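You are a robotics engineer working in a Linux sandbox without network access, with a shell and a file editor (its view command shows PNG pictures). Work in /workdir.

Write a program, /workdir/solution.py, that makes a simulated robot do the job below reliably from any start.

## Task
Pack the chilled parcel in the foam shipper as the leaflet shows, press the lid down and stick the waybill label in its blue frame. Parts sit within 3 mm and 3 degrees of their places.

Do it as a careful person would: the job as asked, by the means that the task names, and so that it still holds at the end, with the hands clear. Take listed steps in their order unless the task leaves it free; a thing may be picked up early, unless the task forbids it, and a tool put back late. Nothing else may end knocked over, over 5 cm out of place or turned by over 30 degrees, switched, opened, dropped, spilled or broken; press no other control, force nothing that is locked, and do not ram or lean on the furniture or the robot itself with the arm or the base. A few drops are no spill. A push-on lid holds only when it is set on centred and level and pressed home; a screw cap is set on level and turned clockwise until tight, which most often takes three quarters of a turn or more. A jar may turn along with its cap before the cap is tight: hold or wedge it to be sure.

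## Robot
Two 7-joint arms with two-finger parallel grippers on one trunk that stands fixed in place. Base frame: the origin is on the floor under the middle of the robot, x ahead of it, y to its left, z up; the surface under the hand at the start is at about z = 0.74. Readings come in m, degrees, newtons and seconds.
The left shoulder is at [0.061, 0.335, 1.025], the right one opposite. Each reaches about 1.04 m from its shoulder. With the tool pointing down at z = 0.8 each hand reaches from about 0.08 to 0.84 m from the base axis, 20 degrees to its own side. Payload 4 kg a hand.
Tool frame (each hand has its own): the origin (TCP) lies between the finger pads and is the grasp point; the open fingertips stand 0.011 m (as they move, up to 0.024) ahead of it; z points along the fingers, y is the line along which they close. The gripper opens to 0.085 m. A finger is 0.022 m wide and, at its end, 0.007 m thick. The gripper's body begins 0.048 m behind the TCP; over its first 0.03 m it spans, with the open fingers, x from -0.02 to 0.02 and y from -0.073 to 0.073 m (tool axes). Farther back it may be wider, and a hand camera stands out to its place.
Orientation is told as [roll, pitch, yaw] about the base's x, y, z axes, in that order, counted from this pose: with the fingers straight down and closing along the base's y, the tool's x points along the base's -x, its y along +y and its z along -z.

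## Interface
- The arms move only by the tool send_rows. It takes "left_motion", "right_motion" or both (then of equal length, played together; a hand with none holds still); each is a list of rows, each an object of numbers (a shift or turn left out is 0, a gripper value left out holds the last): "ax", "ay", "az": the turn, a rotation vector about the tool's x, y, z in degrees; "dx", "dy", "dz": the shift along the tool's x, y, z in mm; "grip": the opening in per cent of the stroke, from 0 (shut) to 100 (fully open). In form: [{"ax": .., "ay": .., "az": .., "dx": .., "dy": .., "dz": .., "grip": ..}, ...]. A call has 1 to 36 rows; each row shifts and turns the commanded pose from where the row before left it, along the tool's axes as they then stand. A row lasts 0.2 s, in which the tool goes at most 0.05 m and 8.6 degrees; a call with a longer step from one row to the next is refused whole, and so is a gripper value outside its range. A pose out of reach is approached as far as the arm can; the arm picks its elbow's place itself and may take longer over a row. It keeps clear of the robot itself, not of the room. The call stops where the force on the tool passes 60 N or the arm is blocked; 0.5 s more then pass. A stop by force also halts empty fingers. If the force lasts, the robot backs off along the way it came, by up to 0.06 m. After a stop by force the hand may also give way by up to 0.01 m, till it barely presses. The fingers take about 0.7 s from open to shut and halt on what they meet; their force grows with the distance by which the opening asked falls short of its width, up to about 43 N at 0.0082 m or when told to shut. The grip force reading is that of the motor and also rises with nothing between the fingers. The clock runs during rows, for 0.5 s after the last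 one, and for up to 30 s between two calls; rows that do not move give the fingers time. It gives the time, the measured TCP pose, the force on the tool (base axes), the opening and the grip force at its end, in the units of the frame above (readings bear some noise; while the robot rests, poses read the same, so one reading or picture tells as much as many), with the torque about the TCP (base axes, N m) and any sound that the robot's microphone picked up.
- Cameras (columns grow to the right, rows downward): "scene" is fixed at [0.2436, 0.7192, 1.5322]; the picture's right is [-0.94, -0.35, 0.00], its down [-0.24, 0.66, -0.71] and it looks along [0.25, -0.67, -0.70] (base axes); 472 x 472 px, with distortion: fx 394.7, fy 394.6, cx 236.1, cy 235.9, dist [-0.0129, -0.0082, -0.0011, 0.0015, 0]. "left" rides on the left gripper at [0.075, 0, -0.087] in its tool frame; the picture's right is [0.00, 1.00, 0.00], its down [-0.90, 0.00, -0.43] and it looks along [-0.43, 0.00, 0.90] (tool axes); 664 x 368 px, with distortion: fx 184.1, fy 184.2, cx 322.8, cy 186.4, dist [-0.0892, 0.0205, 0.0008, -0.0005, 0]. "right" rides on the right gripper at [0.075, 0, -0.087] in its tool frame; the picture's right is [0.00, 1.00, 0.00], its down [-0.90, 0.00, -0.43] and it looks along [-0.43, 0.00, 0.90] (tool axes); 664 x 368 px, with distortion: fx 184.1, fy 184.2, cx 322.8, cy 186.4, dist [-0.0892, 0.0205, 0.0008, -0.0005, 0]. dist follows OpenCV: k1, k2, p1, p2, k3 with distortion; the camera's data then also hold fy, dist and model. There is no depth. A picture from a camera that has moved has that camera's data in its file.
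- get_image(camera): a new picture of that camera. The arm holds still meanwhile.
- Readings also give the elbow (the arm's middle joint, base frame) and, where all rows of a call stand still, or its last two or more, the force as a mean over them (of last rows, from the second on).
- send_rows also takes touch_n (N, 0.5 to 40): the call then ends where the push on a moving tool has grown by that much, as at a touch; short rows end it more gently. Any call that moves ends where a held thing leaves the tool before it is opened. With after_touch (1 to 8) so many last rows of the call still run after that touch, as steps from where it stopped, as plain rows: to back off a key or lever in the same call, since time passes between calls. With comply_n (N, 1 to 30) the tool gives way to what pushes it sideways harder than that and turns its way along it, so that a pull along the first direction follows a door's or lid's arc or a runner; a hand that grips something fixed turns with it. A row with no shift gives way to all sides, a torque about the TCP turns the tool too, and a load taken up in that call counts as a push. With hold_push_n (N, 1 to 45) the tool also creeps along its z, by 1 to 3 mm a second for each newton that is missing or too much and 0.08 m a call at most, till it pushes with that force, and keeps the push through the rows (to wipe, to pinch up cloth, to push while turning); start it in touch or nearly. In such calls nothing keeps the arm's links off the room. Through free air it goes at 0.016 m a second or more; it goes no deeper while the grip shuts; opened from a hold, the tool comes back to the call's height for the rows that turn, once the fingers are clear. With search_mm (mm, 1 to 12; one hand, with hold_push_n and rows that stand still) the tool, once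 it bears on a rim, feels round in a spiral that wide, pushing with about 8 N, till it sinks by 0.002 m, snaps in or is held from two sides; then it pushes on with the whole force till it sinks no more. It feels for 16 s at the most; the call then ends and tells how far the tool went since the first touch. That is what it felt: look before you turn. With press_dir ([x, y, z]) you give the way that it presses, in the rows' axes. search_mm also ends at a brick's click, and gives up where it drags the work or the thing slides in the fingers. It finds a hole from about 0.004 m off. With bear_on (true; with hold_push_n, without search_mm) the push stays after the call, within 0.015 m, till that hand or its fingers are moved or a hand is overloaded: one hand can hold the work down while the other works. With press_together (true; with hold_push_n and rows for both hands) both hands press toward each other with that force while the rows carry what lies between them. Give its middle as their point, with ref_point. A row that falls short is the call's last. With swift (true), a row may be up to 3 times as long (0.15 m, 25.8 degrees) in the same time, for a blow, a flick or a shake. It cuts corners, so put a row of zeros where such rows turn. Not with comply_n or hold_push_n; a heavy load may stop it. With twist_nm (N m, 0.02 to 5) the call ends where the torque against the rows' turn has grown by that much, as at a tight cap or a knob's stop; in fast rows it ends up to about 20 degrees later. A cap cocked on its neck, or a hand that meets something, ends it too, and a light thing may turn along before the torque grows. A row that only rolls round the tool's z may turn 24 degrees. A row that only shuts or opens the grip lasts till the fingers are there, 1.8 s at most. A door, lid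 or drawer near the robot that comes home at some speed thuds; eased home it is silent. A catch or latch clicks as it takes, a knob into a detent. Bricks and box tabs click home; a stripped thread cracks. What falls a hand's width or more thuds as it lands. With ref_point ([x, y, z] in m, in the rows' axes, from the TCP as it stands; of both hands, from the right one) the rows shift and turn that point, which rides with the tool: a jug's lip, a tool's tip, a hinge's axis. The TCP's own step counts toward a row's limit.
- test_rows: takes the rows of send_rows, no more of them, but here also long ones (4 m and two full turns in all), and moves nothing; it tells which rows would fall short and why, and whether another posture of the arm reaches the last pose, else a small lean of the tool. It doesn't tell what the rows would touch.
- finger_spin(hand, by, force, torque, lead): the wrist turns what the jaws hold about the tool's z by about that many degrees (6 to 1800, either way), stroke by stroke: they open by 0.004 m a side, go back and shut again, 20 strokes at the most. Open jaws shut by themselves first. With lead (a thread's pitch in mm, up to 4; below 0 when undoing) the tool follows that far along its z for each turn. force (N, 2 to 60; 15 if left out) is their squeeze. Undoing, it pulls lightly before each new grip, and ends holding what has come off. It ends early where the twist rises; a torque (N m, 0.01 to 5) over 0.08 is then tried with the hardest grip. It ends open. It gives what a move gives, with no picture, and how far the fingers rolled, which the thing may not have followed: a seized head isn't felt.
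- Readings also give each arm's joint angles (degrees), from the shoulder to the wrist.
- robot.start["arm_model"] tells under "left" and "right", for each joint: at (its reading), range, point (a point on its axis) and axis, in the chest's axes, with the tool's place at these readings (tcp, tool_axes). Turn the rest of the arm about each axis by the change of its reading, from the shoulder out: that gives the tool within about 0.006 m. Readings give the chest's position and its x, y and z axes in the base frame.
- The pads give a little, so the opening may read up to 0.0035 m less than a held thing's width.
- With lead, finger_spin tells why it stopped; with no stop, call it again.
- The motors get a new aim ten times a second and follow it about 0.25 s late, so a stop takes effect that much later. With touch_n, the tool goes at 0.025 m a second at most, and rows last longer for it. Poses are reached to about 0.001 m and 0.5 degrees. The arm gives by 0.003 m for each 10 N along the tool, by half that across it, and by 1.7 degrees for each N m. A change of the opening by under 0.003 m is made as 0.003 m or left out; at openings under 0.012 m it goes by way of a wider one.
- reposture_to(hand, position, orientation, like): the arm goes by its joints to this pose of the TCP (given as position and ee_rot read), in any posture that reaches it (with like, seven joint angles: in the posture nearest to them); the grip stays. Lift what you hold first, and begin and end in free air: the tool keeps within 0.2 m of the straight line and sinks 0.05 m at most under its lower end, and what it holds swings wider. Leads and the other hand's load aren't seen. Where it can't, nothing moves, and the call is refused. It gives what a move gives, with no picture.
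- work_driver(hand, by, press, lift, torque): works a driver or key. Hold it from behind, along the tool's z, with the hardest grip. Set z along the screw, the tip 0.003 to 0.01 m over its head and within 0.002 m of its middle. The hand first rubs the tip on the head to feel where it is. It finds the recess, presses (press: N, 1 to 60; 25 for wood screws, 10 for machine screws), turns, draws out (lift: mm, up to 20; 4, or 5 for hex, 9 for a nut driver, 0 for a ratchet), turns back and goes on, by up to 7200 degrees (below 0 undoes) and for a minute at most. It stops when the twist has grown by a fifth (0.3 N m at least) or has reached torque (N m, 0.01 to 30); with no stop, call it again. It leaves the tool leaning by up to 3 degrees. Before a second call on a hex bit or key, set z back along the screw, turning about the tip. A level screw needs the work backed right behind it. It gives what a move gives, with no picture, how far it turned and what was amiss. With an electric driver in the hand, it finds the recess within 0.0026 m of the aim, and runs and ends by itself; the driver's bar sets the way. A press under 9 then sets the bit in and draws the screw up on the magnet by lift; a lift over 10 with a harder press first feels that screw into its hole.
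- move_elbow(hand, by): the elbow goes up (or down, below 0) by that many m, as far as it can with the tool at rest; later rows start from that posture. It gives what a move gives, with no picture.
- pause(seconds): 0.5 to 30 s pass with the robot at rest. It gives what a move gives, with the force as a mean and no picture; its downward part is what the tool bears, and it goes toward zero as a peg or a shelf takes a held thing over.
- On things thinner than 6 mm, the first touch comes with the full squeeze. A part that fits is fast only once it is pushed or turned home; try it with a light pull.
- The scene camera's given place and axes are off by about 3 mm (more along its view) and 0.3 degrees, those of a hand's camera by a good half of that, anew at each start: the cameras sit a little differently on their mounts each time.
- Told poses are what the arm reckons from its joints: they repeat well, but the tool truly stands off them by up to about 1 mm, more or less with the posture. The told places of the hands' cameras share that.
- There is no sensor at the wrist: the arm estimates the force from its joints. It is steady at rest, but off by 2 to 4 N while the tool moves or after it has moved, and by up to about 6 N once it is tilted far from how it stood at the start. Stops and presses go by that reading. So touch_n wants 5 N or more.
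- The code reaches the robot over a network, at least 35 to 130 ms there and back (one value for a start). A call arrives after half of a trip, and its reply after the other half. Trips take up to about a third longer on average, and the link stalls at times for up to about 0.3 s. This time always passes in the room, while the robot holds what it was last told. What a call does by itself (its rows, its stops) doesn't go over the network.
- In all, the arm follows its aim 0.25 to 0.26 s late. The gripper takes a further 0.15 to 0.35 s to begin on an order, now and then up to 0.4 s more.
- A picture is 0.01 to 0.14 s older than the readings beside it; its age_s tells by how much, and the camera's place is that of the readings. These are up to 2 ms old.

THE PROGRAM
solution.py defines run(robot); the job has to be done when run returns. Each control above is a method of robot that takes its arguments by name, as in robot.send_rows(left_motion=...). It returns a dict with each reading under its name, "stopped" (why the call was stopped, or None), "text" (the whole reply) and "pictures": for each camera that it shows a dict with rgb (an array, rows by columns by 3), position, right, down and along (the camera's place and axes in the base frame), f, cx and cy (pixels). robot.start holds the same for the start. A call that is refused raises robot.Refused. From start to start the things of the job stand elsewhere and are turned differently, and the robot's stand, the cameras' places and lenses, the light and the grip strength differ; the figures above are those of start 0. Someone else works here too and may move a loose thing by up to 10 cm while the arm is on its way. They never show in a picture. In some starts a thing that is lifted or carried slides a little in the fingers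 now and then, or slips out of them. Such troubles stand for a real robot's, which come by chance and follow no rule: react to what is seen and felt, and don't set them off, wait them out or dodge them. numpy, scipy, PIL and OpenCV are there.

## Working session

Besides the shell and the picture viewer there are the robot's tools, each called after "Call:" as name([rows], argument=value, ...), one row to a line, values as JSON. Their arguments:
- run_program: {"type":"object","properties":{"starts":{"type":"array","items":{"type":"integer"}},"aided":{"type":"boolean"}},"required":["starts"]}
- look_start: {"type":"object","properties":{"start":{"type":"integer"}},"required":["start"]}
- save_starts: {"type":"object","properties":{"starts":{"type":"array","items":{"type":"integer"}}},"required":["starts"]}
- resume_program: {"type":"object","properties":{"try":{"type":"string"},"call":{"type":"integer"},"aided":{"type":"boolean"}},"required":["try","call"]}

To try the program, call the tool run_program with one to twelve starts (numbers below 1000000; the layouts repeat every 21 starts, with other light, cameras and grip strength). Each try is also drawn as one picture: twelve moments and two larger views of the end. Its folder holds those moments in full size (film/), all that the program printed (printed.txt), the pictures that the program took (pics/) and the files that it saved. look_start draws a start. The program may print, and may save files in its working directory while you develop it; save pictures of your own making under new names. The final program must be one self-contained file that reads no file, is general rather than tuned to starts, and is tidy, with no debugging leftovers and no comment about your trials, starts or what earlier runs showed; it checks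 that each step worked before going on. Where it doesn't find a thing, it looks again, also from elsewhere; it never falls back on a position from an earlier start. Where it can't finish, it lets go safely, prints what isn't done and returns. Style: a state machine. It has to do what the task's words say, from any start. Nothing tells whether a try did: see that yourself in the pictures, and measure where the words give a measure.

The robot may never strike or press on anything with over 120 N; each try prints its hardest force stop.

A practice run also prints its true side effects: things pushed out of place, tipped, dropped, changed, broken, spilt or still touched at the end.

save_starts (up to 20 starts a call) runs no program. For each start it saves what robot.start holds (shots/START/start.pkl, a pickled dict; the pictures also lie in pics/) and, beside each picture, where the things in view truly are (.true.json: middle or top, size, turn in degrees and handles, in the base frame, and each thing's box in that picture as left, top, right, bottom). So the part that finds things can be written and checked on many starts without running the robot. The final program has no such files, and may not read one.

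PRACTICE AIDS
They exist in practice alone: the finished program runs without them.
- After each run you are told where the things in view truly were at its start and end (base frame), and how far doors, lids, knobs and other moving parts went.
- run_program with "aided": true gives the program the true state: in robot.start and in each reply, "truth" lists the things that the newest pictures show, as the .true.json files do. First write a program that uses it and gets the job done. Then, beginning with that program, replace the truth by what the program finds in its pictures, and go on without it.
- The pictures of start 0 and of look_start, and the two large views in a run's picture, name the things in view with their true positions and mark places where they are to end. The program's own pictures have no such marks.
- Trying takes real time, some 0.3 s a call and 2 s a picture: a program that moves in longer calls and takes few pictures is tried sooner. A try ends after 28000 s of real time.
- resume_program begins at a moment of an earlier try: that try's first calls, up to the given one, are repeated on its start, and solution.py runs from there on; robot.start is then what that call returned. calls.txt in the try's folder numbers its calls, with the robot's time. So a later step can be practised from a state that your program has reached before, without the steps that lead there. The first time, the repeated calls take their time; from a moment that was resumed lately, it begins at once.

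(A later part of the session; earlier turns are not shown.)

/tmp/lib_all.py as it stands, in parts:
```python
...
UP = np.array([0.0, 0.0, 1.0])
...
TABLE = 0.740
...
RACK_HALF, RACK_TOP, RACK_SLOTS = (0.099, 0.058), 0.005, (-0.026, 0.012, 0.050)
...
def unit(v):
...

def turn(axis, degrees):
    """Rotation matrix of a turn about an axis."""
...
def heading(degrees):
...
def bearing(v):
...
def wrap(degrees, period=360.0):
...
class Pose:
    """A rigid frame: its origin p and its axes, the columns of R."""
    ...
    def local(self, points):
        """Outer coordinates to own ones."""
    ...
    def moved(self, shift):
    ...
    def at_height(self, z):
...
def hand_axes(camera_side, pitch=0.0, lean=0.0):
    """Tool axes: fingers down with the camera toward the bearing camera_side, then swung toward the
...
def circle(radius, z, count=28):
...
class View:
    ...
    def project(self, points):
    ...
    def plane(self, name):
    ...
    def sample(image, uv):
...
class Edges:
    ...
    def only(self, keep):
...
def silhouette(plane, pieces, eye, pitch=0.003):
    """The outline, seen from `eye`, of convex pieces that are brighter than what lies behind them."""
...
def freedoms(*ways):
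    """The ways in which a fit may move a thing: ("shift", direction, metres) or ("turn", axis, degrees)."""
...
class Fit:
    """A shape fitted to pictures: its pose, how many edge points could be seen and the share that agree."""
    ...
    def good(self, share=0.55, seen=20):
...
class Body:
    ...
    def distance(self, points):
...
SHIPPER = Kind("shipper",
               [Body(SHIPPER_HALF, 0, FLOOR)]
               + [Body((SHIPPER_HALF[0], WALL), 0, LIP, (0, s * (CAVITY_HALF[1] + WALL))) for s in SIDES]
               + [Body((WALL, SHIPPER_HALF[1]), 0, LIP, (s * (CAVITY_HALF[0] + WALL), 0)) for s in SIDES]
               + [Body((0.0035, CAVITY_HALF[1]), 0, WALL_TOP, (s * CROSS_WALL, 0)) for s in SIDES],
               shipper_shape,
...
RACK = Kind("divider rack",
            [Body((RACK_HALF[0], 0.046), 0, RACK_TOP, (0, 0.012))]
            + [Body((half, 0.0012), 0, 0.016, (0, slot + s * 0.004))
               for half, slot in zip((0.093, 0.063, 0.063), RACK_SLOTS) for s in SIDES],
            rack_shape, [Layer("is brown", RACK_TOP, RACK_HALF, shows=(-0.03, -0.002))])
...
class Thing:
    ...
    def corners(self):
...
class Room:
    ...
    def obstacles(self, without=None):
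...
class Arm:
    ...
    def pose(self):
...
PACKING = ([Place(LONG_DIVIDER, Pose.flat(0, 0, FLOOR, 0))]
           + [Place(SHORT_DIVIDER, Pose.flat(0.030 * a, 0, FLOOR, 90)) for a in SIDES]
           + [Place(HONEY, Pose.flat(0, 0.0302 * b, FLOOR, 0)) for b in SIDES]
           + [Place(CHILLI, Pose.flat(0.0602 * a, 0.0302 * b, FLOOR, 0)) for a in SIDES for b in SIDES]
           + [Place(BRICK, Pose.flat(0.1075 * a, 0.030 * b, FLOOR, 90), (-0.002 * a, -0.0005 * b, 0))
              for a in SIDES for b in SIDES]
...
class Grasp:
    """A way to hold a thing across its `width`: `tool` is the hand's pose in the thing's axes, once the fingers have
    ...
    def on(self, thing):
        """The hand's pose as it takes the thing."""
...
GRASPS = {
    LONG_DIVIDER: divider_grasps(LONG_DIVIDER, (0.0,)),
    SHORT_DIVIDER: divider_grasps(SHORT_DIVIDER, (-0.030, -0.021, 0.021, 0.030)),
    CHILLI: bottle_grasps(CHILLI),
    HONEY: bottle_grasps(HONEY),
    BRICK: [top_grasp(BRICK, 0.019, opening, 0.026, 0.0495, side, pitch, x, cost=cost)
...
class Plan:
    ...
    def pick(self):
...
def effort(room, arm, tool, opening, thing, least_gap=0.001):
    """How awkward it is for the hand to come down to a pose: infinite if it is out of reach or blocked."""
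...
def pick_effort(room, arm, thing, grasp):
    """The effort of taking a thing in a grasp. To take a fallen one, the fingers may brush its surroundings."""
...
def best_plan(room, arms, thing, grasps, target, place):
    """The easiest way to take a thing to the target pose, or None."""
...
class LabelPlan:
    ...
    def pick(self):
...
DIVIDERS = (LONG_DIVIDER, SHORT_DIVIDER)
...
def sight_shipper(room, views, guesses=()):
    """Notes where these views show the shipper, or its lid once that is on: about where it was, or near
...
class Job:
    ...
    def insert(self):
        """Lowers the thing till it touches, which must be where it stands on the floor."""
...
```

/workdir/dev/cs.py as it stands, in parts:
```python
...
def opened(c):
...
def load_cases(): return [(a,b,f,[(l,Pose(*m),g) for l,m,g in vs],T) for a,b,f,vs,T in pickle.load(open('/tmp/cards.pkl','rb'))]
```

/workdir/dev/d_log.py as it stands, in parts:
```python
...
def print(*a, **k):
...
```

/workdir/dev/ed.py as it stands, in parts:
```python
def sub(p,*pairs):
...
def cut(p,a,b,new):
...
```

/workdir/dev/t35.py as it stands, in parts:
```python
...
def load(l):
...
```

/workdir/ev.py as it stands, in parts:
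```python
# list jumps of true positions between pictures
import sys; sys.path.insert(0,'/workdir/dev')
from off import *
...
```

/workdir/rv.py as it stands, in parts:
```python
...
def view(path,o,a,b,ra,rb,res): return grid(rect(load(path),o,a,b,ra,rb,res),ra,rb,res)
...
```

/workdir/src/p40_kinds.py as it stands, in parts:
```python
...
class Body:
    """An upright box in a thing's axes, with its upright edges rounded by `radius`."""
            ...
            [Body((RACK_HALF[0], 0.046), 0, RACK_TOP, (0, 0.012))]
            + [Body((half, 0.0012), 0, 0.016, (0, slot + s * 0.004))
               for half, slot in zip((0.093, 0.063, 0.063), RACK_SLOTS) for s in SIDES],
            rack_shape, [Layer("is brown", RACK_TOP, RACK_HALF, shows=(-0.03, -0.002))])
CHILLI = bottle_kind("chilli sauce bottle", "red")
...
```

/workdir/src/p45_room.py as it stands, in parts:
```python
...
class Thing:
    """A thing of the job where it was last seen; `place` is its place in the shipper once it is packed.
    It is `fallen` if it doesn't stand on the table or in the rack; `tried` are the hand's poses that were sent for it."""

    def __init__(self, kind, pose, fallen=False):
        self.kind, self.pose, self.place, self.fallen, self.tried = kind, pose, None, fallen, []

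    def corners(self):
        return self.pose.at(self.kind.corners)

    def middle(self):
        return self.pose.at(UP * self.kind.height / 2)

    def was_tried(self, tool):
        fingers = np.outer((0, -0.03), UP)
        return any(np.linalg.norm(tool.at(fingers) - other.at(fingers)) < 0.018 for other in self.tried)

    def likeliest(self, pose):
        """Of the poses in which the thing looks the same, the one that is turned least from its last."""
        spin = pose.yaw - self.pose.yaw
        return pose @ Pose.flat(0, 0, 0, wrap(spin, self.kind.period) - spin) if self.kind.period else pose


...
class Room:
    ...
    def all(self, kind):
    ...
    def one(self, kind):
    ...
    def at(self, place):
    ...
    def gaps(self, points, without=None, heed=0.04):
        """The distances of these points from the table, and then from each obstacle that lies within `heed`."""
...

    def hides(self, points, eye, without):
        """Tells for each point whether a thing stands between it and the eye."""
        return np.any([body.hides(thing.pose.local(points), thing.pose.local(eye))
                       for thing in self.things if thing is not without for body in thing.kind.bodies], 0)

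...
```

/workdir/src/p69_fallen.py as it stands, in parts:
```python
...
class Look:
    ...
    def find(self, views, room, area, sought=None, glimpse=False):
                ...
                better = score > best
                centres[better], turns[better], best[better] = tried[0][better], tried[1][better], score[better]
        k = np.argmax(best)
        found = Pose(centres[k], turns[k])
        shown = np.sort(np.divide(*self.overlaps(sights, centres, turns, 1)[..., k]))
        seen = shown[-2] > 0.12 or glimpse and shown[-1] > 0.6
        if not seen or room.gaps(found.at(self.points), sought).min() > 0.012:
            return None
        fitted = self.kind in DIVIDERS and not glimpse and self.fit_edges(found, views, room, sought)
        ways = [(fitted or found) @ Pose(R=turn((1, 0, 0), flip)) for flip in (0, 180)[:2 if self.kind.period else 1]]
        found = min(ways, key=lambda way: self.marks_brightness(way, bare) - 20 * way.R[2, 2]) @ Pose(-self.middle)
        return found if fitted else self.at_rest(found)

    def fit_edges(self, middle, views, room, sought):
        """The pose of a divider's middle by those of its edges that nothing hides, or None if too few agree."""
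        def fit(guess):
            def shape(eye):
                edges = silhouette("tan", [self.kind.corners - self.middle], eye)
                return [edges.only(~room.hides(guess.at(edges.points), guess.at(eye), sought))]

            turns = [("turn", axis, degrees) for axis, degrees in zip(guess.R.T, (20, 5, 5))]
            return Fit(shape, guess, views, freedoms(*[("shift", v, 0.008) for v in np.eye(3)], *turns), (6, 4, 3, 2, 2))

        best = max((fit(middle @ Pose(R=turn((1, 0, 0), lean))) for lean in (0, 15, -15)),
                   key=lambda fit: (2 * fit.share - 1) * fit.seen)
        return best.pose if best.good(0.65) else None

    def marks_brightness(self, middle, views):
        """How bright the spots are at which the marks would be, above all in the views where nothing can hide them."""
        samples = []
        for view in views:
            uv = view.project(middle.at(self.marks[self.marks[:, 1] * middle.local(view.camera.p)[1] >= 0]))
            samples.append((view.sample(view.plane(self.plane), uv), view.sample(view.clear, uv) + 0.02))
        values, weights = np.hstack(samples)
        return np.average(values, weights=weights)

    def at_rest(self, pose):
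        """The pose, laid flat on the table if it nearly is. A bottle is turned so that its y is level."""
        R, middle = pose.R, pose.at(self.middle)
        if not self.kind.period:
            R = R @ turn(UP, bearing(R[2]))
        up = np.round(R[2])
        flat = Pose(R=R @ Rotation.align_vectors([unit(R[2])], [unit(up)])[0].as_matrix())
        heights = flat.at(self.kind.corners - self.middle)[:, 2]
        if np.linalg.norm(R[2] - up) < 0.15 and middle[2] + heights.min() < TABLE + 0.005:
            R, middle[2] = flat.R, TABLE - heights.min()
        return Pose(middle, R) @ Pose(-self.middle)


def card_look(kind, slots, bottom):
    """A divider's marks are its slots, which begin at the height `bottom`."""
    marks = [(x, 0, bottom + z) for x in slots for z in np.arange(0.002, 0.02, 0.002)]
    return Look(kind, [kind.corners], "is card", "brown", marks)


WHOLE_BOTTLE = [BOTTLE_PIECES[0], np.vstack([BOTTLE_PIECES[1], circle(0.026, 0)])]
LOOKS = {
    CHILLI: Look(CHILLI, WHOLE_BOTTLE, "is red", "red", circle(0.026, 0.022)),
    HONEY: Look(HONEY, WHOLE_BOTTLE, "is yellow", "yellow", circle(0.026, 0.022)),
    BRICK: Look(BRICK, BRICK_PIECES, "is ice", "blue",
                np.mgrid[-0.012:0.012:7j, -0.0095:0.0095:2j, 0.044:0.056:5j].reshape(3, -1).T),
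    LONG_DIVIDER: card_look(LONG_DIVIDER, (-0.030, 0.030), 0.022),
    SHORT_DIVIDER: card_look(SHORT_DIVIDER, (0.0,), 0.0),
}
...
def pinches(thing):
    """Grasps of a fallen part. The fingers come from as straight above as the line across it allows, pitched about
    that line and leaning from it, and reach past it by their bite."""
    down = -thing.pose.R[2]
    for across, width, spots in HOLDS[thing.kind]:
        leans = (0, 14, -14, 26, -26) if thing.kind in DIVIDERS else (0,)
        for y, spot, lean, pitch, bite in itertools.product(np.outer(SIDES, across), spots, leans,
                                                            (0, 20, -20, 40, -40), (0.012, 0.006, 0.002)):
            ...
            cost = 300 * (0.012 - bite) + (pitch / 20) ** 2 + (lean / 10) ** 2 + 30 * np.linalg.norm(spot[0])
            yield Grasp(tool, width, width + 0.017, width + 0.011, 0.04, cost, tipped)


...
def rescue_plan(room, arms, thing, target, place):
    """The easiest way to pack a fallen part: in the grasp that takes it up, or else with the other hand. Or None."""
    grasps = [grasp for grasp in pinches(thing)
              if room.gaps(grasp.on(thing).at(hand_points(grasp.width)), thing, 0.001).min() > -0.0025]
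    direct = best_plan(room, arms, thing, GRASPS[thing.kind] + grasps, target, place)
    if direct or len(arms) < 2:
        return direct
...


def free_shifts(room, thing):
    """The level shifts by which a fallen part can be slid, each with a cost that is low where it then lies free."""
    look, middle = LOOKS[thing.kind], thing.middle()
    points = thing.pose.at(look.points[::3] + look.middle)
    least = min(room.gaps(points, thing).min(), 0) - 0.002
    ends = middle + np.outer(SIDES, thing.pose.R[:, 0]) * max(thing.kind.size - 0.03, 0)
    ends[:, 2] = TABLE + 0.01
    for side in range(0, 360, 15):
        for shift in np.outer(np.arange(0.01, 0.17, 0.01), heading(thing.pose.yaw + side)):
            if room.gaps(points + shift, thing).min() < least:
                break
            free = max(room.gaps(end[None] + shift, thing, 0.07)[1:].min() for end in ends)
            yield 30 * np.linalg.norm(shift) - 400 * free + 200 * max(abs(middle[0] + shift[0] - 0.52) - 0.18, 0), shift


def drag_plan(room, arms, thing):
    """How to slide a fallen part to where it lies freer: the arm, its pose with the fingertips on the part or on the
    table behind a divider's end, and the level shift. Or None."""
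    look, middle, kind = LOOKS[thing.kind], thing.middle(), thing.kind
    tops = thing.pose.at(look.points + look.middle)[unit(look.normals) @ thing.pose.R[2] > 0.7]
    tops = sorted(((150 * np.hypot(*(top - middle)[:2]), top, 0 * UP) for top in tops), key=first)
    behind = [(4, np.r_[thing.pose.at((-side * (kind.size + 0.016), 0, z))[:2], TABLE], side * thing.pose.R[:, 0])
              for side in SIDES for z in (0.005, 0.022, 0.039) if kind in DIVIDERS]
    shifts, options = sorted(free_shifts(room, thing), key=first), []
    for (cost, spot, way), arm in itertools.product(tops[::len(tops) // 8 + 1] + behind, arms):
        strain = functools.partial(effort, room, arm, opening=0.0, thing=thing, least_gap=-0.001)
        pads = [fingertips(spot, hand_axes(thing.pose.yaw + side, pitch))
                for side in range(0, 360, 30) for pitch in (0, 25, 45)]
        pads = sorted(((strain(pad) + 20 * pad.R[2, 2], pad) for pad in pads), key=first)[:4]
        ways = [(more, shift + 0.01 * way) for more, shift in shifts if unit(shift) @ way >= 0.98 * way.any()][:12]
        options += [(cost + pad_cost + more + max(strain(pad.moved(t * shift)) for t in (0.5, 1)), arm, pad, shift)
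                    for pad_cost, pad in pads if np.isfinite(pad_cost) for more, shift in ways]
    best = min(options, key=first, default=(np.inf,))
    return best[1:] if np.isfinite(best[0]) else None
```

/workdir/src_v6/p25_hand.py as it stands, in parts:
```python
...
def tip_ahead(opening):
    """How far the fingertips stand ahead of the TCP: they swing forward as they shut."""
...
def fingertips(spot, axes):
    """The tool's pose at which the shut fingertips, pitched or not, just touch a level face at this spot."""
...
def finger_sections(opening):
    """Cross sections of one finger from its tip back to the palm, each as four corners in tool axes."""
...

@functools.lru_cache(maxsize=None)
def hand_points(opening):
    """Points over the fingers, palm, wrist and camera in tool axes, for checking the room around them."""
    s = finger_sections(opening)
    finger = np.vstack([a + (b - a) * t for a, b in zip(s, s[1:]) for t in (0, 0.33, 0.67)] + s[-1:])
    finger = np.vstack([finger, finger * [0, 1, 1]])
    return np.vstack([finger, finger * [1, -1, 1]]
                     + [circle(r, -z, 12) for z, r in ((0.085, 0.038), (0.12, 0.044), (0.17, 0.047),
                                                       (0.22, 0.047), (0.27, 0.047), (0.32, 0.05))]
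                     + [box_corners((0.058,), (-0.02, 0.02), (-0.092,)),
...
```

```bash
cd /workdir/dev && cat > /tmp/e2.py <<'EOF'
import sys; sys.path.insert(0,'/workdir/dev')
from ed import *
f='src/p69_fallen.py'
sub(f,('''        fitted = self.kind in DIVIDERS and not glimpse and self.fit_edges''','''        fitted = not glimpse and self.fit_edges'''))
cut(f,'''    def fit_edges(self''','''    def marks_brightness''','''    def fit_edges(self, middle, views, room, sought):
        """A rounded part has no edges that would place it better than its colour does."""
        return None

''')
cut(f,'def card_look(','WHOLE_BOTTLE =','''class CardLook(Look):
    """How a divider looks. Its marks are its slots, which begin at the height `bottom`."""

    def __init__(self, kind, slots, bottom):
        marks = [(x, 0, bottom + z) for x in slots for z in np.arange(0.002, 0.02, 0.002)]
        super().__init__(kind, [kind.corners], "is card", "brown", marks)

    def fit_edges(self, middle, views, room, sought):
        """The pose of its middle by those of its edges that nothing hides, or None if too few of them agree."""
        def fit_from(guess):
            def shape(eye):
                edges = silhouette("tan", [self.kind.corners - self.middle], eye)
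                return [edges.only(~room.hides(guess.at(edges.points), guess.at(eye), sought))]

            free = freedoms(*[("shift", axis, 0.008) for axis in guess.R.T], *zip(3 * ["turn"], guess.R.T, (20, 5, 5)))
            return Fit(shape, guess, views, free, reaches=(6, 4, 3, 2, 2))

        best = max((fit_from(middle @ Pose(R=turn((1, 0, 0), lean))) for lean in (0, 15, -15)),
                   key=lambda fit: (2 * fit.share - 1) * fit.seen)
        return best.pose if best.good(0.65) else None

    def marks_brightness(self, middle, views):
        """How bright the slots would be against the card beside them."""
        lines = middle.at(self.marks + np.outer(np.arange(-7, 8), (0.001, 0, 0))[:, None])
        profile = np.mean([view.sample(view.plane(self.plane), view.project(lines)).mean(1) for view in views], 0)
        return 10 * (profile[4:-4] - np.minimum(profile[:-8], profile[8:])).min()


''')
sub(f,('LONG_DIVIDER: card_look(','LONG_DIVIDER: CardLook('),('SHORT_DIVIDER: card_look(','SHORT_DIVIDER: CardLook('),
('''            yield Grasp(tool, width, width + 0.017, width + 0.011, 0.04, cost, tipped)
''','''            least = width + 0.017 + 0.036 * np.sin(np.radians(tipped.tilt))
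            for opening, more in ((least, 4), (least + 0.012, 0))[:1 + (width < 0.01)]:
                yield Grasp(tool, width, round(opening, 3), width + 0.011, 0.04, cost + more, tipped)


def clear_pinches(room, thing):
    """The pinches of a fallen part that haven't failed, and in which the fingers shut on nothing else."""
    cards = [other.pose.at(LOOKS[other.kind].points + LOOKS[other.kind].middle)
             for other in room.things if other.kind in DIVIDERS and other is not thing]
    for grasp in pinches(thing):
        tool, faces = grasp.on(thing), jaw_faces(grasp.opening)
        if (not thing.was_tried(tool) and room.gaps(tool.at(hand_points(grasp.width)), thing, 0.001).min() > -0.0025
                and all((tool.local(card) @ faces[:, :3].T + faces[:, 3]).max(1).min() > 0.003 for card in cards)):
            yield grasp
'''),
('''    grasps = [grasp for grasp in pinches(thing)
              if room.gaps(grasp.on(thing).at(hand_points(grasp.width)), thing, 0.001).min() > -0.0025]
    direct = best_plan(room, arms, thing, GRASPS[thing.kind] + grasps, target, place)
''','''    grasps = list(clear_pinches(room, thing))
    usual = [] if thing.kind in DIVIDERS else GRASPS[thing.kind]
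    direct = best_plan(room, arms, thing, usual + grasps, target, place)
'''))
sub('src/p25_hand.py',('''@functools.lru_cache(maxsize=None)
def hand_points''','''@functools.lru_cache(maxsize=None)
def jaw_faces(opening):
    """The planes round the fingers' ends and the space between them, each as its outward normal and offset."""
    finger = np.vstack(finger_sections(opening)[:3])
    return np.unique(spatial.ConvexHull(np.vstack([finger, finger * [1, -1, 1]])).equations.round(6), axis=0)


@functools.lru_cache(maxsize=None)
def hand_points'''))
sub('src/p45_room.py',('''; `tried` are the hand's poses that were sent for it."""''','''."""'''),
('''    def was_tried(self, tool):
        fingers = np.outer((0, -0.03), UP)
        return any(np.linalg.norm(tool.at(fingers) - other.at(fingers)) < 0.018 for other in self.tried)
''','''    def note_try(self, tool):
        self.tried.append((self.middle(), tool))

    def was_tried(self, tool):
        """Tells whether a hand has already come for the thing like this, and it still lies where it lay then."""
        fingers = np.outer((0, -0.03), UP)
        return any(np.linalg.norm(tool.at(fingers) - other.at(fingers)) < 0.018 for middle, other in self.tried
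                   if np.linalg.norm(middle - self.middle()) < 0.008)
'''))
cut(f,'def drag_plan(',None,'''def drag_plan(room, arms, thing):
    """How to slide a fallen part to where it lies freer: the arm, its pose with the fingertips on the part or,
    better, on the table or rack behind a divider's end, and the level shift. Or None."""
    look, middle, kind = LOOKS[thing.kind], thing.middle(), thing.kind
    tops = thing.pose.at(look.points + look.middle)[unit(look.normals) @ thing.pose.R[2] > 0.7]
    tops = sorted(((30 + 150 * np.hypot(*(top - middle)[:2]), top, 0 * UP) for top in tops), key=first)
    behind = [(100 * abs(z - 0.022), thing.pose.at((-side * (kind.size + 0.016), 0, z)), side * thing.pose.R[:, 0])
              for side in SIDES for z in (0.002, 0.012, 0.022, 0.032, 0.042) if kind in DIVIDERS]
    behind = [(cost, np.r_[spot[:2], room.ground(spot)], way) for cost, spot, way in behind]
    shifts, options = sorted(free_shifts(room, thing), key=first), []
    for (cost, spot, way), arm in itertools.product(tops[::len(tops) // 8 + 1] + behind, arms):
        strain = functools.partial(effort, room, arm, opening=0.0, thing=thing, least_gap=-0.001)
        pads = [fingertips(spot, hand_axes(thing.pose.yaw + side, pitch))
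                for side in range(0, 360, 30) for pitch in (0, 25, 45)]
        pads = sorted(((strain(pad) + 20 * pad.R[2, 2], pad) for pad in pads if not thing.was_tried(pad)), key=first)
        ways = [(more, shift + 0.01 * way) for more, shift in shifts if unit(shift) @ way >= 0.98 * way.any()][:12]
        options += [(cost + pad_cost + more + max(strain(pad.moved(t * shift)) for t in (0.5, 1)), arm, pad, shift)
                    for pad_cost, pad in pads[:4] if np.isfinite(pad_cost) for more, shift in ways]
    best = min(options, key=first, default=(np.inf,))
    return best[1:] if np.isfinite(best[0]) else None
''')
sub('src/p45_room.py',('''    def hides(self, points, eye, without):''','''    def ground(self, spot):
        """The height at which fingertips come to rest at this spot: on the table, or on the rack's base."""
        point = self.one(RACK).pose.local(np.r_[spot[:2], TABLE][None])
        return TABLE + RACK_TOP * (RACK.bodies[0].distance(point)[0] < 0.007)

    def hides(self, points, eye, without):'''))
EOF
python3 /tmp/e2.py; cat > t43.py <<'EOF'
# plans for the found cases
from cs import *
C=load_cases(); F={}
for k in '01': F.update(pickle.load(open('/tmp/cf%s.pkl'%k,'rb')))
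def setup(i):
    c=C[i]; S,V=opened(c); room,th,arms=S['room'],S['sought'],S['arms']; sight_shipper(room,V)
    for t in room.things: t.tried=[]
    th.pose,th.fallen=Pose(*F[i]),True
    link=type('L',(),{})(); link.readings=dict(c[3][-1][0][3])
    for a in arms: a.load=None; a.link=link
    return room,arms,th,next(p for p in PACKING if not room.at(p))
def told(plan):
    g=plan.grasp; tool=plan.pick(); tip=plan.thing.pose.local(tool.at(UP*tip_ahead(g.width)))
    return '%s w%.0f o%.0f tip%s lean%.0f zt%.0f cost%.0f%s'%(plan.arm.hand[0],g.width*1e3,g.opening*1e3,(tip*1e3).round().astype(int).tolist(),g.tipped.tilt,np.degrees(np.arccos(-tool.R[2,2])),plan.cost,' H' if plan.sequel else '')
if __name__=='__main__':
  for i in map(int,sys.argv[1].split(',')):
    room,arms,th,place=setup(i); o=[]; t0=time.time(); sh=room.one(SHIPPER)
    for k in range(4):
        plan=rescue_plan(room,arms,th,sh.pose@place.pose,place)
        if plan: o.append(told(plan)); break
        d=drag_plan(room,arms,th)
        if not d: o.append('none'); break
        arm,pad,shift=d; tip=pad.at(tip_ahead(0)*UP)
        o.append('%s%s z%.0f'%('push' if np.hypot(*(tip-th.middle())[:2])>th.kind.size else 'drag',(shift[:2]*1000).round().tolist(),1e3*(tip[2]-TABLE)))
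        th.pose=th.pose.moved(shift)
    print(i,C[i][0],th.kind.name[:2],'tilt %.0f'%th.pose.tilt,*o,'%.0fs'%(time.time()-t0),flush=True)
EOF
(python3 t41.py 0 > /tmp/a0.txt 2>&1 & sleep 1; python3 t41.py 1 > /tmp/a1.txt 2>&1; wait); sort -n /tmp/a0.txt /tmp/a1.txt | awk '{printf "%s ", $0; if (NR%3==0) print ""}'
(timeout 500 python3 t43.py 0,2,8,12,15,18,20,25,27,29,31,33,36 > /tmp/a0.txt 2>&1 & sleep 1; timeout 500 python3 t43.py 1,7,9,10,13,17,19,24,26,28,30,32,34,37 > /tmp/a1.txt 2>&1; wait); sort -n /tmp/a0.txt /tmp/a1.txt
```

```text
0 72/84 94 sh  e 4.0 tilt   7/ 10 2s 1 72/86 98 sh  e 1.8 tilt 117/114 2s 2 72/86 112 sh  e 1.0 tilt 101/ 97 1s 
3 72/86 135 sh  e 0.8 tilt 100/ 97 2s 4 72/86 159 sh  e 0.6 tilt 100/ 98 1s 5 72/86 173 sh  e 0.8 tilt 100/ 97 2s 
6 72/86 201 sh  e 0.7 tilt 100/ 98 1s 7 72/86 215 sh  e 0.3 tilt 100/ 98 1s 8 73/0 69 sh  e 0.8 tilt  92/ 90 1s 
9 73/0 86 sh  e 0.8 tilt  65/ 65 1s 10 73/0 113 sh  e95.8 tilt  89/ 90 1s 11 73/0 160 sh  e94.8 tilt  90/ 90 1s 
12 73/2 51 lo  e 5.3 tilt   0/  0 1s 13 73/2 93 sh  e 0.6 tilt 114/113 1s 14 73/2 128 sh  e 0.6 tilt 113/112 1s 
15 73/2 154 sh  e 0.7 tilt 102/ 97 1s 16 73/2 200 sh  e 0.8 tilt 103/ 97 1s 17 73/3 52 lo  e 5.1 tilt  57/ 48 1s 
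18 73/3 98 sh glimpse e 3.4 tilt  14/ 15 3s 19 73/3 206 sh  e 2.5 tilt  89/ 90 1s 20 73/4 53 lo  e 0.7 tilt 112/113 1s 
21 73/4 79 lo  e 1.1 tilt 114/113 1s 22 73/4 102 lo  e 1.5 tilt 113/112 1s 23 73/4 125 lo  e 1.2 tilt 114/112 1s 
24 73/4 142 lo  e 1.4 tilt  98/ 97 1s 25 73/6 71 sh  e 1.0 tilt 101/ 99 1s 26 73/10 55 lo  e 4.2 tilt  10/ 16 1s 
27 73/10 100 sh  e 3.1 tilt   0/  0 1s 28 73/11 53 lo  e 1.7 tilt  40/ 34 1s 29 73/12 51 lo  e 1.7 tilt  48/ 48 1s 
30 73/12 106 sh  e 2.1 tilt   6/  7 1s 31 73/13 54 lo  e 1.2 tilt  20/ 21 1s 32 73/15 69 sh  e 3.3 tilt   6/  6 1s 
33 73/16 53 lo  e 1.4 tilt  34/ 39 1s 34 73/16 110 sh  e 0.9 tilt  88/ 89 1s 35 73/16 130 sh  e 0.7 tilt  88/ 89 1s 
36 73/16 187 sh  e 6.0 tilt   1/  0 1s 37 73/19 53 lo  e 3.1 tilt  19/ 20 1s   return '%s w%.0f o%.0f tip%s lean%.0f zt%.0f cost%.0f%s'%(plan.arm.hand[0],g.width*1e3,g.opening*1e3,(tip*1e3).round().astype(int).tolist(),g.tipped.tilt,np.degrees(np.arccos(-tool.R[2,2])),plan.cost,' H' if plan.sequel else '')
/workdir/dev/t43.py:14: RuntimeWarning: invalid value encountered in arccos
0 72/84 sh tilt 7 r w3 o41 tip[-32, -3, 14] lean14 zt7 cost3 2s
1 72/86 sh tilt 117 push[0.0, -20.0] z0 push[0.0, -20.0] z0 push[-0.0, 20.0] z5 push[0.0, -20.0] z0 30s
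2 72/86 sh tilt 101 push[0.0, -20.0] z0 push[0.0, -20.0] z0 push[0.0, -20.0] z0 push[-0.0, 20.0] z0 20s
7 72/86 sh tilt 100 push[3.0, 20.0] z0 drag[15.0, -13.0] z7 push[3.0, 20.0] z0 push[9.0, 49.0] z0 18s
8 73/0 sh tilt 92 push[-8.0, 29.0] z5 push[5.0, -19.0] z0 push[5.0, -19.0] z5 push[-5.0, 19.0] z5 20s
9 73/0 sh tilt 65 r w44 o61 tip[47, -3, 21] lean0 zt23 cost24 H 7s
10 73/0 sh tilt 89 drag[-1.0, 10.0] z44 drag[-1.0, 10.0] z44 l w44 o61 tip[47, 2, 22] lean0 zt20 cost18 H 15s
12 73/2 lo tilt 0 l w3 o32 tip[-50, 0, 18] lean0 zt20 cost3 2s
13 73/2 sh tilt 114 push[1.0, -20.0] z0 push[-1.0, 20.0] z5 push[1.0, -20.0] z0 push[-1.0, 20.0] z5 30s
15 73/2 sh tilt 102 push[0.0, -20.0] z0 push[0.0, -20.0] z0 push[-0.0, 20.0] z0 push[0.0, -20.0] z0 21s
17 73/3 lo tilt 57 l w3 o48 tip[-78, 0, 27] lean26 zt36 cost17 4s
18 73/3 sh tilt 14 r w3 o32 tip[47, 0, 31] lean0 zt42 cost16 H 6s
19 73/3 sh tilt 89 r w44 o61 tip[32, 12, 22] lean0 zt1 cost7 H 7s
20 73/4 lo tilt 112 push[0.0, -110.0] z0 push[-0.0, 20.0] z5 push[-0.0, 30.0] z0 push[-0.0, 20.0] z0 23s
24 73/4 lo tilt 98 push[6.0, -50.0] z0 push[3.0, -20.0] z0 push[10.0, -79.0] z0 push[4.0, -30.0] z0 23s
25 73/6 sh tilt 101 l w44 o61 tip[48, -2, 22] lean0 zt23 cost11 H 5s
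26 73/10 lo tilt 10 r w3 o32 tip[-66, 0, 18] lean0 zt22 cost4 2s
27 73/10 sh tilt 0 r w3 o32 tip[-32, 0, 14] lean0 ztnan cost1 2s
28 73/11 lo tilt 40 l w3 o41 tip[78, 0, 27] lean14 zt32 cost12 4s
29 73/12 lo tilt 48 l w3 o41 tip[78, 0, 27] lean14 zt39 cost13 4s
30 73/12 sh tilt 6 r w3 o41 tip[-32, -1, 24] lean14 zt8 cost6 2s
31 73/13 lo tilt 20 r w3 o41 tip[78, 0, 27] lean14 zt21 cost12 2s
32 73/15 sh tilt 6 l w3 o32 tip[-32, 0, 24] lean0 zt1 cost4 3s
33 73/16 lo tilt 34 r w3 o41 tip[78, 0, 27] lean14 zt28 cost12 4s
34 73/16 sh tilt 88 l w44 o61 tip[-47, 2, 22] lean0 zt20 cost13 H 6s
36 73/16 sh tilt 1 r w3 o32 tip[32, 0, 14] lean0 zt1 cost1 2s
37 73/19 lo tilt 19 r w3 o32 tip[-78, 0, 28] lean0 zt27 cost10 3s
```

```bash
cd /workdir/dev && cat > t44.py <<'EOF'
from t43 import *
def top(room,th,extra=()):
    im=np.full((400,400,3),255,np.uint8); c=th.middle()
    f=lambda p:np.round(np.c_[200-(p[:,1]-c[1])*800,200-(p[:,0]-c[0])*800]).astype(np.int32)
    for pose,bodies in room.obstacles(th):
        for b in bodies:
            P=pose.at(b.corners); g=int(np.clip(230-(P[:,2].max()-TABLE)*2000,40,230))
            if P[:,2].max()>1.0: cv2.polylines(im,[cv2.convexHull(f(P))],True,(0,150,0))
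            else: cv2.fillConvexPoly(im,cv2.convexHull(f(P)),(g,g,g))
    cv2.polylines(im,[cv2.convexHull(f(th.corners()))],True,(0,0,255))
    for cost,sh in extra: cv2.circle(im,tuple(f((c+sh)[None])[0].tolist()),2,(255,int(np.clip(-cost*9,0,255)),0),-1)
    return im
if __name__=='__main__':
  ims=[]
  for i in map(int,sys.argv[1].split(',')):
    room,arms,th,place=setup(i); sh=list(free_shifts(room,th)); im=top(room,th,sh); cv2.putText(im,'%d %s'%(i,th.middle().round(2)),(3,15),0,0.5,(0,0,255)); ims.append(im)
    print(i,[(round(c,1),(s[:2]*1e3).round().tolist()) for c,s in sorted(sh,key=first)[:4]])
  cv2.imwrite('/workdir/v/top.png',np.vstack([np.hstack(ims[:3]),np.hstack(ims[3:6])]))
EOF
python3 t44.py 1,2,13,20,24,8
```

```text
1 [(np.float64(-11.1), [25.0, 97.0]), (np.float64(-9.8), [1.0, -150.0]), (np.float64(-9.5), [-1.0, 90.0]), (np.float64(-9.5), [-1.0, 100.0])]
2 [(np.float64(-12.0), [23.0, 87.0]), (np.float64(-10.2), [50.0, 87.0]), (np.float64(-9.7), [1.0, -160.0]), (np.float64(-8.6), [-0.0, 70.0])]
13 [(np.float64(-12.5), [7.0, -140.0]), (np.float64(-10.2), [23.0, 108.0]), (np.float64(-9.8), [6.0, -130.0]), (np.float64(-9.5), [7.0, -150.0])]
20 [(np.float64(-14.4), [23.0, -87.0]), (np.float64(-13.5), [21.0, -77.0]), (np.float64(-12.9), [0.0, -100.0]), (np.float64(-11.8), [45.0, -78.0])]
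24 [(np.float64(-17.1), [15.0, -37.0]), (np.float64(-16.3), [47.0, -37.0]), (np.float64(-16.2), [6.0, -50.0]), (np.float64(-15.9), [30.0, -40.0])]
8 [(np.float64(-12.3), [1.0, -120.0]), (np.float64(-12.1), [1.0, -110.0]), (np.float64(-10.1), [32.0, -116.0]), (np.float64(-8.5), [1.0, -100.0])]
```

View /workdir/v/top.png

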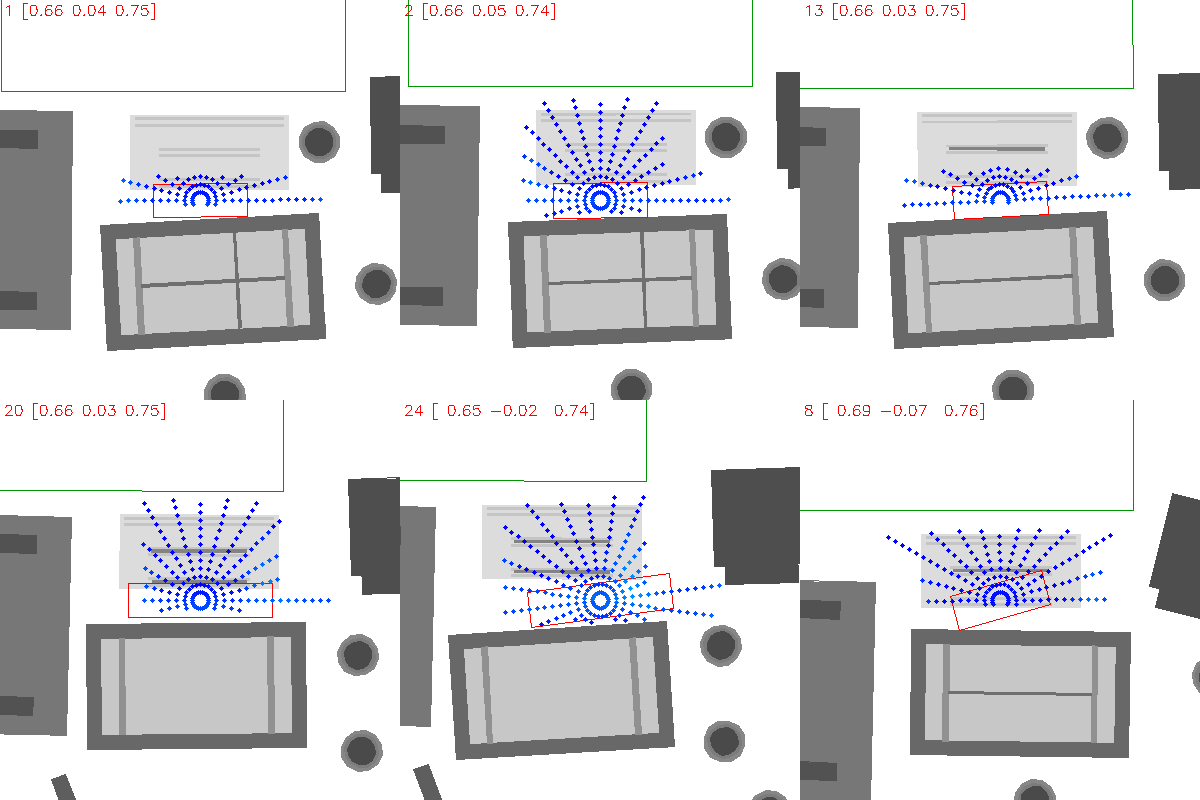

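```bash
cd /workdir/dev && cat > /tmp/e3.py <<'EOF'
import sys; sys.path.insert(0,'/workdir/dev')
from ed import *
f='src/p69_fallen.py'
sub('src/p40_kinds.py',('''            + [Body((half, 0.0012), 0, 0.016, (0, slot + s * 0.004))
               for half, slot in zip((0.093, 0.063, 0.063), RACK_SLOTS) for s in SIDES],
''','''            + [Body((half, 0.0052), 0, 0.016, (0, slot)) for half, slot in zip((0.093, 0.063, 0.063), RACK_SLOTS)],
'''))
cut(f,'def free_shifts(',None,'''def free_shifts(room, thing):
    """The level shifts by which a fallen part can be slid, each with a cost that is low where it can be pinched."""
    look, middle = LOOKS[thing.kind], thing.middle()
    points = thing.pose.at(look.points[::3] + look.middle)
    least = min(room.gaps(points, thing).min(), 0) - 0.002
    ends = middle + np.outer(SIDES, thing.pose.R[:, 0]) * max(thing.kind.size - 0.03, 0)
    ends[:, 2] = TABLE + 0.01
    hands = [grasp.on(thing).at(hand_points(grasp.opening)) for grasp in pinches(thing)]
    hands = [hand for hand in hands if TABLE < hand[:, 2].min()]
    hands = hands[::len(hands) // 60 + 1]
    for side in [*range(0, 360, 15), *(end + off for end in (0, 180) for off in (-7, -3, 3, 7))]:
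        for shift in np.outer(np.arange(0.01, 0.2, 0.01), heading(thing.pose.yaw + side)):
            if room.gaps(points + shift, thing).min() < least:
                break
            free = max(room.gaps(end[None] + shift, thing, 0.07)[1:].min() for end in ends)
            fitting = sum(room.gaps(hand + shift, thing, 0.004)[1:].min() > 0.003 for hand in hands)
            remote = max(abs(middle[0] + shift[0] - 0.52) - 0.18, 0)
            yield 30 * np.linalg.norm(shift) - 400 * free + 40 / (1 + fitting / 3) + 200 * remote, shift


def drag_spots(room, thing):
    """Where the fingertips can slide a fallen part from, each spot with its cost and the way that it demands:
    on the part's top or, better, on the table or rack behind a divider's end."""
    look, kind = LOOKS[thing.kind], thing.kind
    tops = thing.pose.at(look.points + look.middle)[unit(look.normals) @ thing.pose.R[2] > 0.7]
    tops = sorted(((40 + 150 * np.hypot(*(top - thing.middle())[:2]), top, 0 * UP) for top in tops), key=first)
    yield from tops[::len(tops) // 8 + 1]
    for side, z in itertools.product(SIDES, np.linspace(0, kind.height, 11) if kind in DIVIDERS else ()):
        spot = thing.pose.at((-side * (kind.size + 0.014), 0, z))
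        yield 150 * abs(z - kind.height / 2), np.r_[spot[:2], room.ground(spot)], side * thing.pose.R[:, 0]


def drag_plan(room, arms, thing):
    """How to slide a fallen part to where it lies freer: the arm, its first pose and the level shift. Or None."""
    shifts, options = sorted(free_shifts(room, thing), key=first), []
    for cost, spot, way in drag_spots(room, thing):
        ways = [(more, shift + 0.01 * way) for more, shift in shifts if unit(shift) @ way >= 0.98 * way.any()][:40]
        for side, pitch in itertools.product(range(0, 360, 30), (0, 7, 25, 45)):
            pad = fingertips(spot, hand_axes(thing.pose.yaw + side, pitch))
            if not thing.was_tried(pad) and room.gaps(pad.at(hand_points(0.0)), thing, 0.001).min() > -0.001:
                options += [(cost + more + pitch / 8, pad, shift) for more, shift in ways]
    plans = []
    for cost, pad, shift in sorted(options, key=first):
        swept = (pad.at(hand_points(0.0)) + np.linspace(0, shift, 8)[:, None]).reshape(-1, 3)
        if room.gaps(swept, thing, 0.001).min() > -0.001:
            strains = [max(effort(room, arm, pose, 0.0, thing, -0.001) for pose in (pad, pad.moved(shift)))
                       for arm in arms]
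            plans += [(cost + strain / 2, arm, pad, shift) for strain, arm in zip(strains, arms) if np.isfinite(strain)]
        if len(plans) > 60:
            break
    return min(plans, key=first)[1:] if plans else None
''')
EOF
python3 /tmp/e3.py
(timeout 560 python3 t43.py 2,8,15,20 > /tmp/a0.txt 2>&1 & sleep 1; timeout 560 python3 t43.py 1,7,10,13,24 > /tmp/a1.txt 2>&1; wait); sort -n /tmp/a0.txt /tmp/a1.txt
```

```text
1 72/86 sh tilt 117 push[4.0, 100.0] z0 drag[5.0, -9.0] z12 push[-1.0, 20.0] z6 drag[39.0, -10.0] z12 47s
2 72/86 sh tilt 101 push[4.0, 100.0] z0 drag[1.0, -10.0] z5 push[-1.0, 20.0] z0 push[3.0, 40.0] z0 21s
7 72/86 sh tilt 100 push[5.0, 19.0] z0 drag[1.0, -10.0] z6 drag[-9.0, -3.0] z7 push[5.0, 19.0] z0 18s
8 73/0 sh tilt 92 drag[32.0, -116.0] z19 r w44 o61 tip[32, 12, 22] lean0 zt2 cost7 H 48s
10 73/0 sh tilt 89 drag[-1.0, -30.0] z44 drag[1.0, -10.0] z44 drag[1.0, -10.0] z44 drag[1.0, -10.0] z44 56s
13 73/2 sh tilt 114 push[7.0, -150.0] z0 r w44 o61 tip[15, -7, 24] lean0 zt10 cost18 H 23s
15 73/2 sh tilt 102 push[8.0, -140.0] z0 push[-1.0, 20.0] z0 push[-1.0, -20.0] z0 push[-1.0, 20.0] z0 29s
20 73/4 lo tilt 112 push[-6.0, -120.0] z0 push[-1.0, 20.0] z0 push[0.0, -190.0] z0 r w44 o61 tip[50, -7, 24] lean0 zt8 cost15 H 25s
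24 73/4 lo tilt 98 push[11.0, -49.0] z0 push[-1.0, 20.0] z0 push[3.0, -20.0] z0 push[-3.0, 20.0] z0 17s
```

```bash
cd /workdir/dev && cat > t45.py <<'EOF'
from t43 import *
for i in map(int,sys.argv[1].split(',')):
    room,arms,th,place=setup(i); p0=th.pose; sh=room.one(SHIPPER); print('case',i)
    for d in (-0.18,-0.15,-0.12,-0.09,0.09,0.12):
        th.pose=p0.moved(d*heading(wrap(p0.yaw-90,180)+90))
        look=LOOKS[th.kind]; g=room.gaps(th.pose.at(look.points+look.middle),th)[1:].min()
        G=list(clear_pinches(room,th)); geo=[x for x in G if room.gaps(x.on(th).at(hand_points(x.opening)),th).min()>-0.001]
        ok=[(a.hand[0],round(th.pose.local(x.on(th).p)[0],2),round(np.degrees(np.arccos(-x.on(th).R[2,2])))) for a in arms for x in geo if np.isfinite(pick_effort(room,a,th,x))]
        plan=ok and rescue_plan(room,arms,th,sh.pose@place.pose,place)
        print('  ',d,'gap %.3f'%g,len(G),len(geo),len(ok),ok[:4],plan and told(plan),flush=True)
EOF
(timeout 560 python3 t45.py 2,15 > /tmp/a0.txt 2>&1 & sleep 1; timeout 560 python3 t45.py 24,10 > /tmp/a1.txt 2>&1; wait); cat /tmp/a0.txt /tmp/a1.txt | sed 's/np.float64//g'
```

```text
case 2
   -0.18 gap -0.002 0 0 0 [] []
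   -0.15 gap -0.002 0 0 0 [] []
   -0.12 gap -0.002 0 0 0 [] []
   -0.09 gap -0.002 0 0 0 [] []
   0.09 gap 0.001 0 0 0 [] []
   0.12 gap -0.010 0 0 0 [] []
case 15
   -0.18 gap 0.000 0 0 0 [] []
   -0.15 gap -0.001 0 0 0 [] []
   -0.12 gap -0.001 0 0 0 [] []
   -0.09 gap -0.001 0 0 0 [] []
   0.09 gap 0.001 0 0 0 [] []
   0.12 gap 0.001 0 0 0 [] []
case 24
   -0.18 gap -0.007 0 0 0 [] []
   -0.15 gap -0.006 0 0 0 [] []
   -0.12 gap -0.003 0 0 0 [] []
   -0.09 gap 0.000 0 0 0 [] []
   0.09 gap -0.000 0 0 0 [] []
   0.12 gap -0.001 0 0 0 [] []
case 10
   -0.18 gap -0.009 302 290 354 [('r', (-0.05), 1), ('r', (-0.05), 1), ('r', (-0.05), 1), ('r', (-0.04), 20)] r w44 o61 tip[-32, -12, 22] lean0 zt1 cost6 H
   -0.15 gap -0.009 160 156 168 [('r', (-0.05), 1), ('r', (-0.05), 1), ('r', (-0.05), 1), ('r', (-0.04), 20)] r w44 o61 tip[-47, -12, 22] lean0 zt1 cost7 H
   -0.12 gap -0.009 0 0 0 [] []
   -0.09 gap -0.002 4 2 2 [('r', (-0.05), 20), ('r', (-0.05), 20)] r w44 o61 tip[-47, 2, 22] lean0 zt20 cost20 H
   0.09 gap -0.009 114 82 146 [('r', (0.03), 1), ('r', (0.03), 1), ('r', (0.03), 1), ('r', (0.04), 20)] l w44 o61 tip[32, -12, 22] lean0 zt1 cost6 H
   0.12 gap -0.013 58 40 76 [('r', (0.02), 1), ('r', (0.02), 1), ('r', (0.02), 1), ('r', (0.01), 20)] l w44 o61 tip[15, -12, 22] lean0 zt1 cost9 H
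```

```bash
cd /workdir/dev && cat > /tmp/e4.py <<'EOF'
import sys; sys.path.insert(0,'/workdir/dev')
from ed import *
f='src/p69_fallen.py'
sub(f,('leans = (0, 14, -14, 26, -26) if','leans = (0, 7, -7, 14, -14, 26, -26) if'),
('''        found = min(ways, key=lambda way: self.marks_brightness(way, bare) - 20 * way.R[2, 2]) @ Pose(-self.middle)
        return found if fitted else self.at_rest(found)
''','''        found = min(ways, key=lambda way: self.marks_brightness(way, bare) - 20 * way.R[2, 2])
        return self.at_rest(found, 4 if fitted else 8.5)
'''))
cut(f,'    def at_rest(self','class CardLook','''    def at_rest(self, middle, doubt):
        """The pose of a part with this middle: not in the table, and flat on it if it is so within `doubt` degrees.
        A bottle is turned so that its y is level."""
        R = middle.R if self.kind.period else middle.R @ turn(UP, bearing(middle.R[2]))
        up = unit(np.round(R[2]))
        flat = R @ Rotation.align_vectors([R[2]], [up])[0].as_matrix()
        low, flat_low = (((self.kind.corners - self.middle) @ axes[2]).min() for axes in (R, flat))
        if R[2] @ up > np.cos(np.radians(doubt)) and middle.p[2] + flat_low < TABLE + 0.005:
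            return Pose(middle.p, flat).at_height(TABLE - flat_low) @ Pose(-self.middle)
        return Pose(middle.p, R).at_height(max(middle.p[2], TABLE - low)) @ Pose(-self.middle)


''')
EOF
python3 /tmp/e4.py
(python3 t41.py 0 > /tmp/a0.txt 2>&1 & sleep 1; python3 t41.py 1 > /tmp/a1.txt 2>&1; wait); sort -n /tmp/a0.txt /tmp/a1.txt | awk '{printf "%s ", $0; if (NR%3==0) print ""}'
(timeout 500 python3 t45.py 2,15 > /tmp/a0.txt 2>&1 & sleep 1; timeout 500 python3 t45.py 24,7 > /tmp/a1.txt 2>&1; wait); cat /tmp/a0.txt /tmp/a1.txt | sed 's/np.float64//g'
```

```text
0 72/84 94 sh  e 4.0 tilt   7/ 10 2s 1 72/86 98 sh  e 1.9 tilt 117/114 2s 2 72/86 112 sh  e 2.0 tilt 101/ 97 1s 
3 72/86 135 sh  e 1.6 tilt 100/ 97 1s 4 72/86 159 sh  e 1.9 tilt 100/ 98 1s 5 72/86 173 sh  e 1.8 tilt 100/ 97 1s 
6 72/86 201 sh  e 1.8 tilt 100/ 98 1s 7 72/86 215 sh  e 0.3 tilt 100/ 98 1s 8 73/0 69 sh  e 0.8 tilt  92/ 90 1s 
9 73/0 86 sh  e 0.8 tilt  65/ 65 1s 10 73/0 113 sh  e95.8 tilt  89/ 90 1s 11 73/0 160 sh  e94.8 tilt  90/ 90 1s 
12 73/2 51 lo  e 5.3 tilt   0/  0 1s 13 73/2 93 sh  e 1.0 tilt 114/113 1s 14 73/2 128 sh  e 1.4 tilt 113/112 1s 
15 73/2 154 sh  e 2.4 tilt 102/ 97 1s 16 73/2 200 sh  e 2.5 tilt 103/ 97 1s 17 73/3 52 lo  e 5.1 tilt  57/ 48 1s 
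18 73/3 98 sh glimpse e 3.4 tilt  14/ 15 2s 19 73/3 206 sh  e 2.5 tilt  89/ 90 1s 20 73/4 53 lo  e 0.2 tilt 112/113 1s 
21 73/4 79 lo  e 1.5 tilt 114/113 1s 22 73/4 102 lo  e 0.9 tilt 113/112 1s 23 73/4 125 lo  e 1.0 tilt 114/112 1s 
24 73/4 142 lo  e 1.7 tilt  98/ 97 1s 25 73/6 71 sh  e 1.0 tilt 101/ 99 1s 26 73/10 55 lo  e 4.4 tilt  10/ 16 1s 
27 73/10 100 sh  e 3.1 tilt   0/  0 1s 28 73/11 53 lo  e 1.7 tilt  40/ 34 1s 29 73/12 51 lo  e 4.7 tilt  45/ 48 1s 
30 73/12 106 sh  e 2.1 tilt   6/  7 1s 31 73/13 54 lo  e 1.2 tilt  20/ 21 1s 32 73/15 69 sh  e 3.3 tilt   6/  6 1s 
33 73/16 53 lo  e 1.4 tilt  34/ 39 1s 34 73/16 110 sh  e 0.9 tilt  88/ 89 1s 35 73/16 130 sh  e 0.7 tilt  88/ 89 1s 
36 73/16 187 sh  e 6.0 tilt   1/  0 1s 37 73/19 53 lo  e 3.1 tilt  19/ 20 1s case 2
   -0.18 gap -0.003 10 8 14 [('l', (0.02), 11), ('l', (0.02), 23), ('l', (0.02), 20), ('l', (0.02), 11)] r w44 o61 tip[15, -5, 23] lean0 zt4 cost15 H
   -0.15 gap -0.003 12 8 12 [('l', (0.03), 11), ('l', (0.05), 11), ('l', (0.03), 11), ('l', (0.05), 11)] r w44 o61 tip[47, -5, 23] lean0 zt4 cost16 H
   -0.12 gap -0.003 4 4 4 [('r', (0.05), 23), ('r', (0.05), 20), ('r', (0.05), 23), ('r', (0.05), 20)] r w44 o61 tip[47, -1, 22] lean0 zt20 cost29 H
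   -0.09 gap -0.003 0 0 0 [] []
   0.09 gap 0.001 0 0 0 [] []
   0.12 gap -0.011 4 0 0 [] []
case 15
   -0.18 gap 0.000 28 16 20 [('l', (-0.03), 12), ('l', (-0.02), 12), ('l', (-0.03), 12), ('l', (-0.02), 12)] r w44 o61 tip[-32, -2, 22] lean0 zt12 cost16 H
   -0.15 gap -0.002 24 16 22 [('l', (0.01), 12), ('l', (0.02), 23), ('l', (0.02), 21), ('l', (0.01), 12)] r w44 o61 tip[15, -5, 23] lean0 zt5 cost16 H
   -0.12 gap -0.002 22 20 28 [('l', (0.03), 12), ('l', (0.05), 12), ('l', (0.04), 23), ('l', (0.04), 21)] r w44 o61 tip[32, -2, 22] lean0 zt12 cost15 H
   -0.09 gap -0.002 6 6 6 [('r', (0.05), 23), ('r', (0.05), 21), ('r', (0.05), 20), ('r', (0.05), 23)] r w44 o61 tip[47, -1, 22] lean0 zt21 cost21 H
   0.09 gap 0.001 0 0 0 [] []
   0.12 gap 0.001 0 0 0 [] []
case 24
   -0.18 gap -0.007 12 6 10 [('r', (0.06), 20), ('r', (0.08), 8), ('r', (0.08), 1), ('r', (0.06), 20)] r w44 o61 tip[78, 5, 23] lean0 zt1 cost23 H
   -0.15 gap -0.006 4 4 6 [('r', (0.05), 8), ('r', (0.05), 1), ('r', (0.05), 8), ('r', (0.05), 1)] r w44 o61 tip[50, 5, 23] lean0 zt1 cost22 H
   -0.12 gap -0.003 4 4 8 [('r', (0.01), 22), ('r', (0.01), 20), ('r', (0.01), 22), ('r', (0.01), 20)] None
   -0.09 gap 0.000 0 0 0 [] []
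   0.09 gap -0.001 0 0 0 [] []
   0.12 gap -0.002 0 0 0 [] []
case 7
   -0.18 gap -0.007 0 0 0 [] []
   -0.15 gap -0.007 0 0 0 [] []
   -0.12 gap -0.006 0 0 0 [] []
   -0.09 gap -0.005 0 0 0 [] []
   0.09 gap -0.010 0 0 0 [] []
   0.12 gap -0.010 0 0 0 [] []
```

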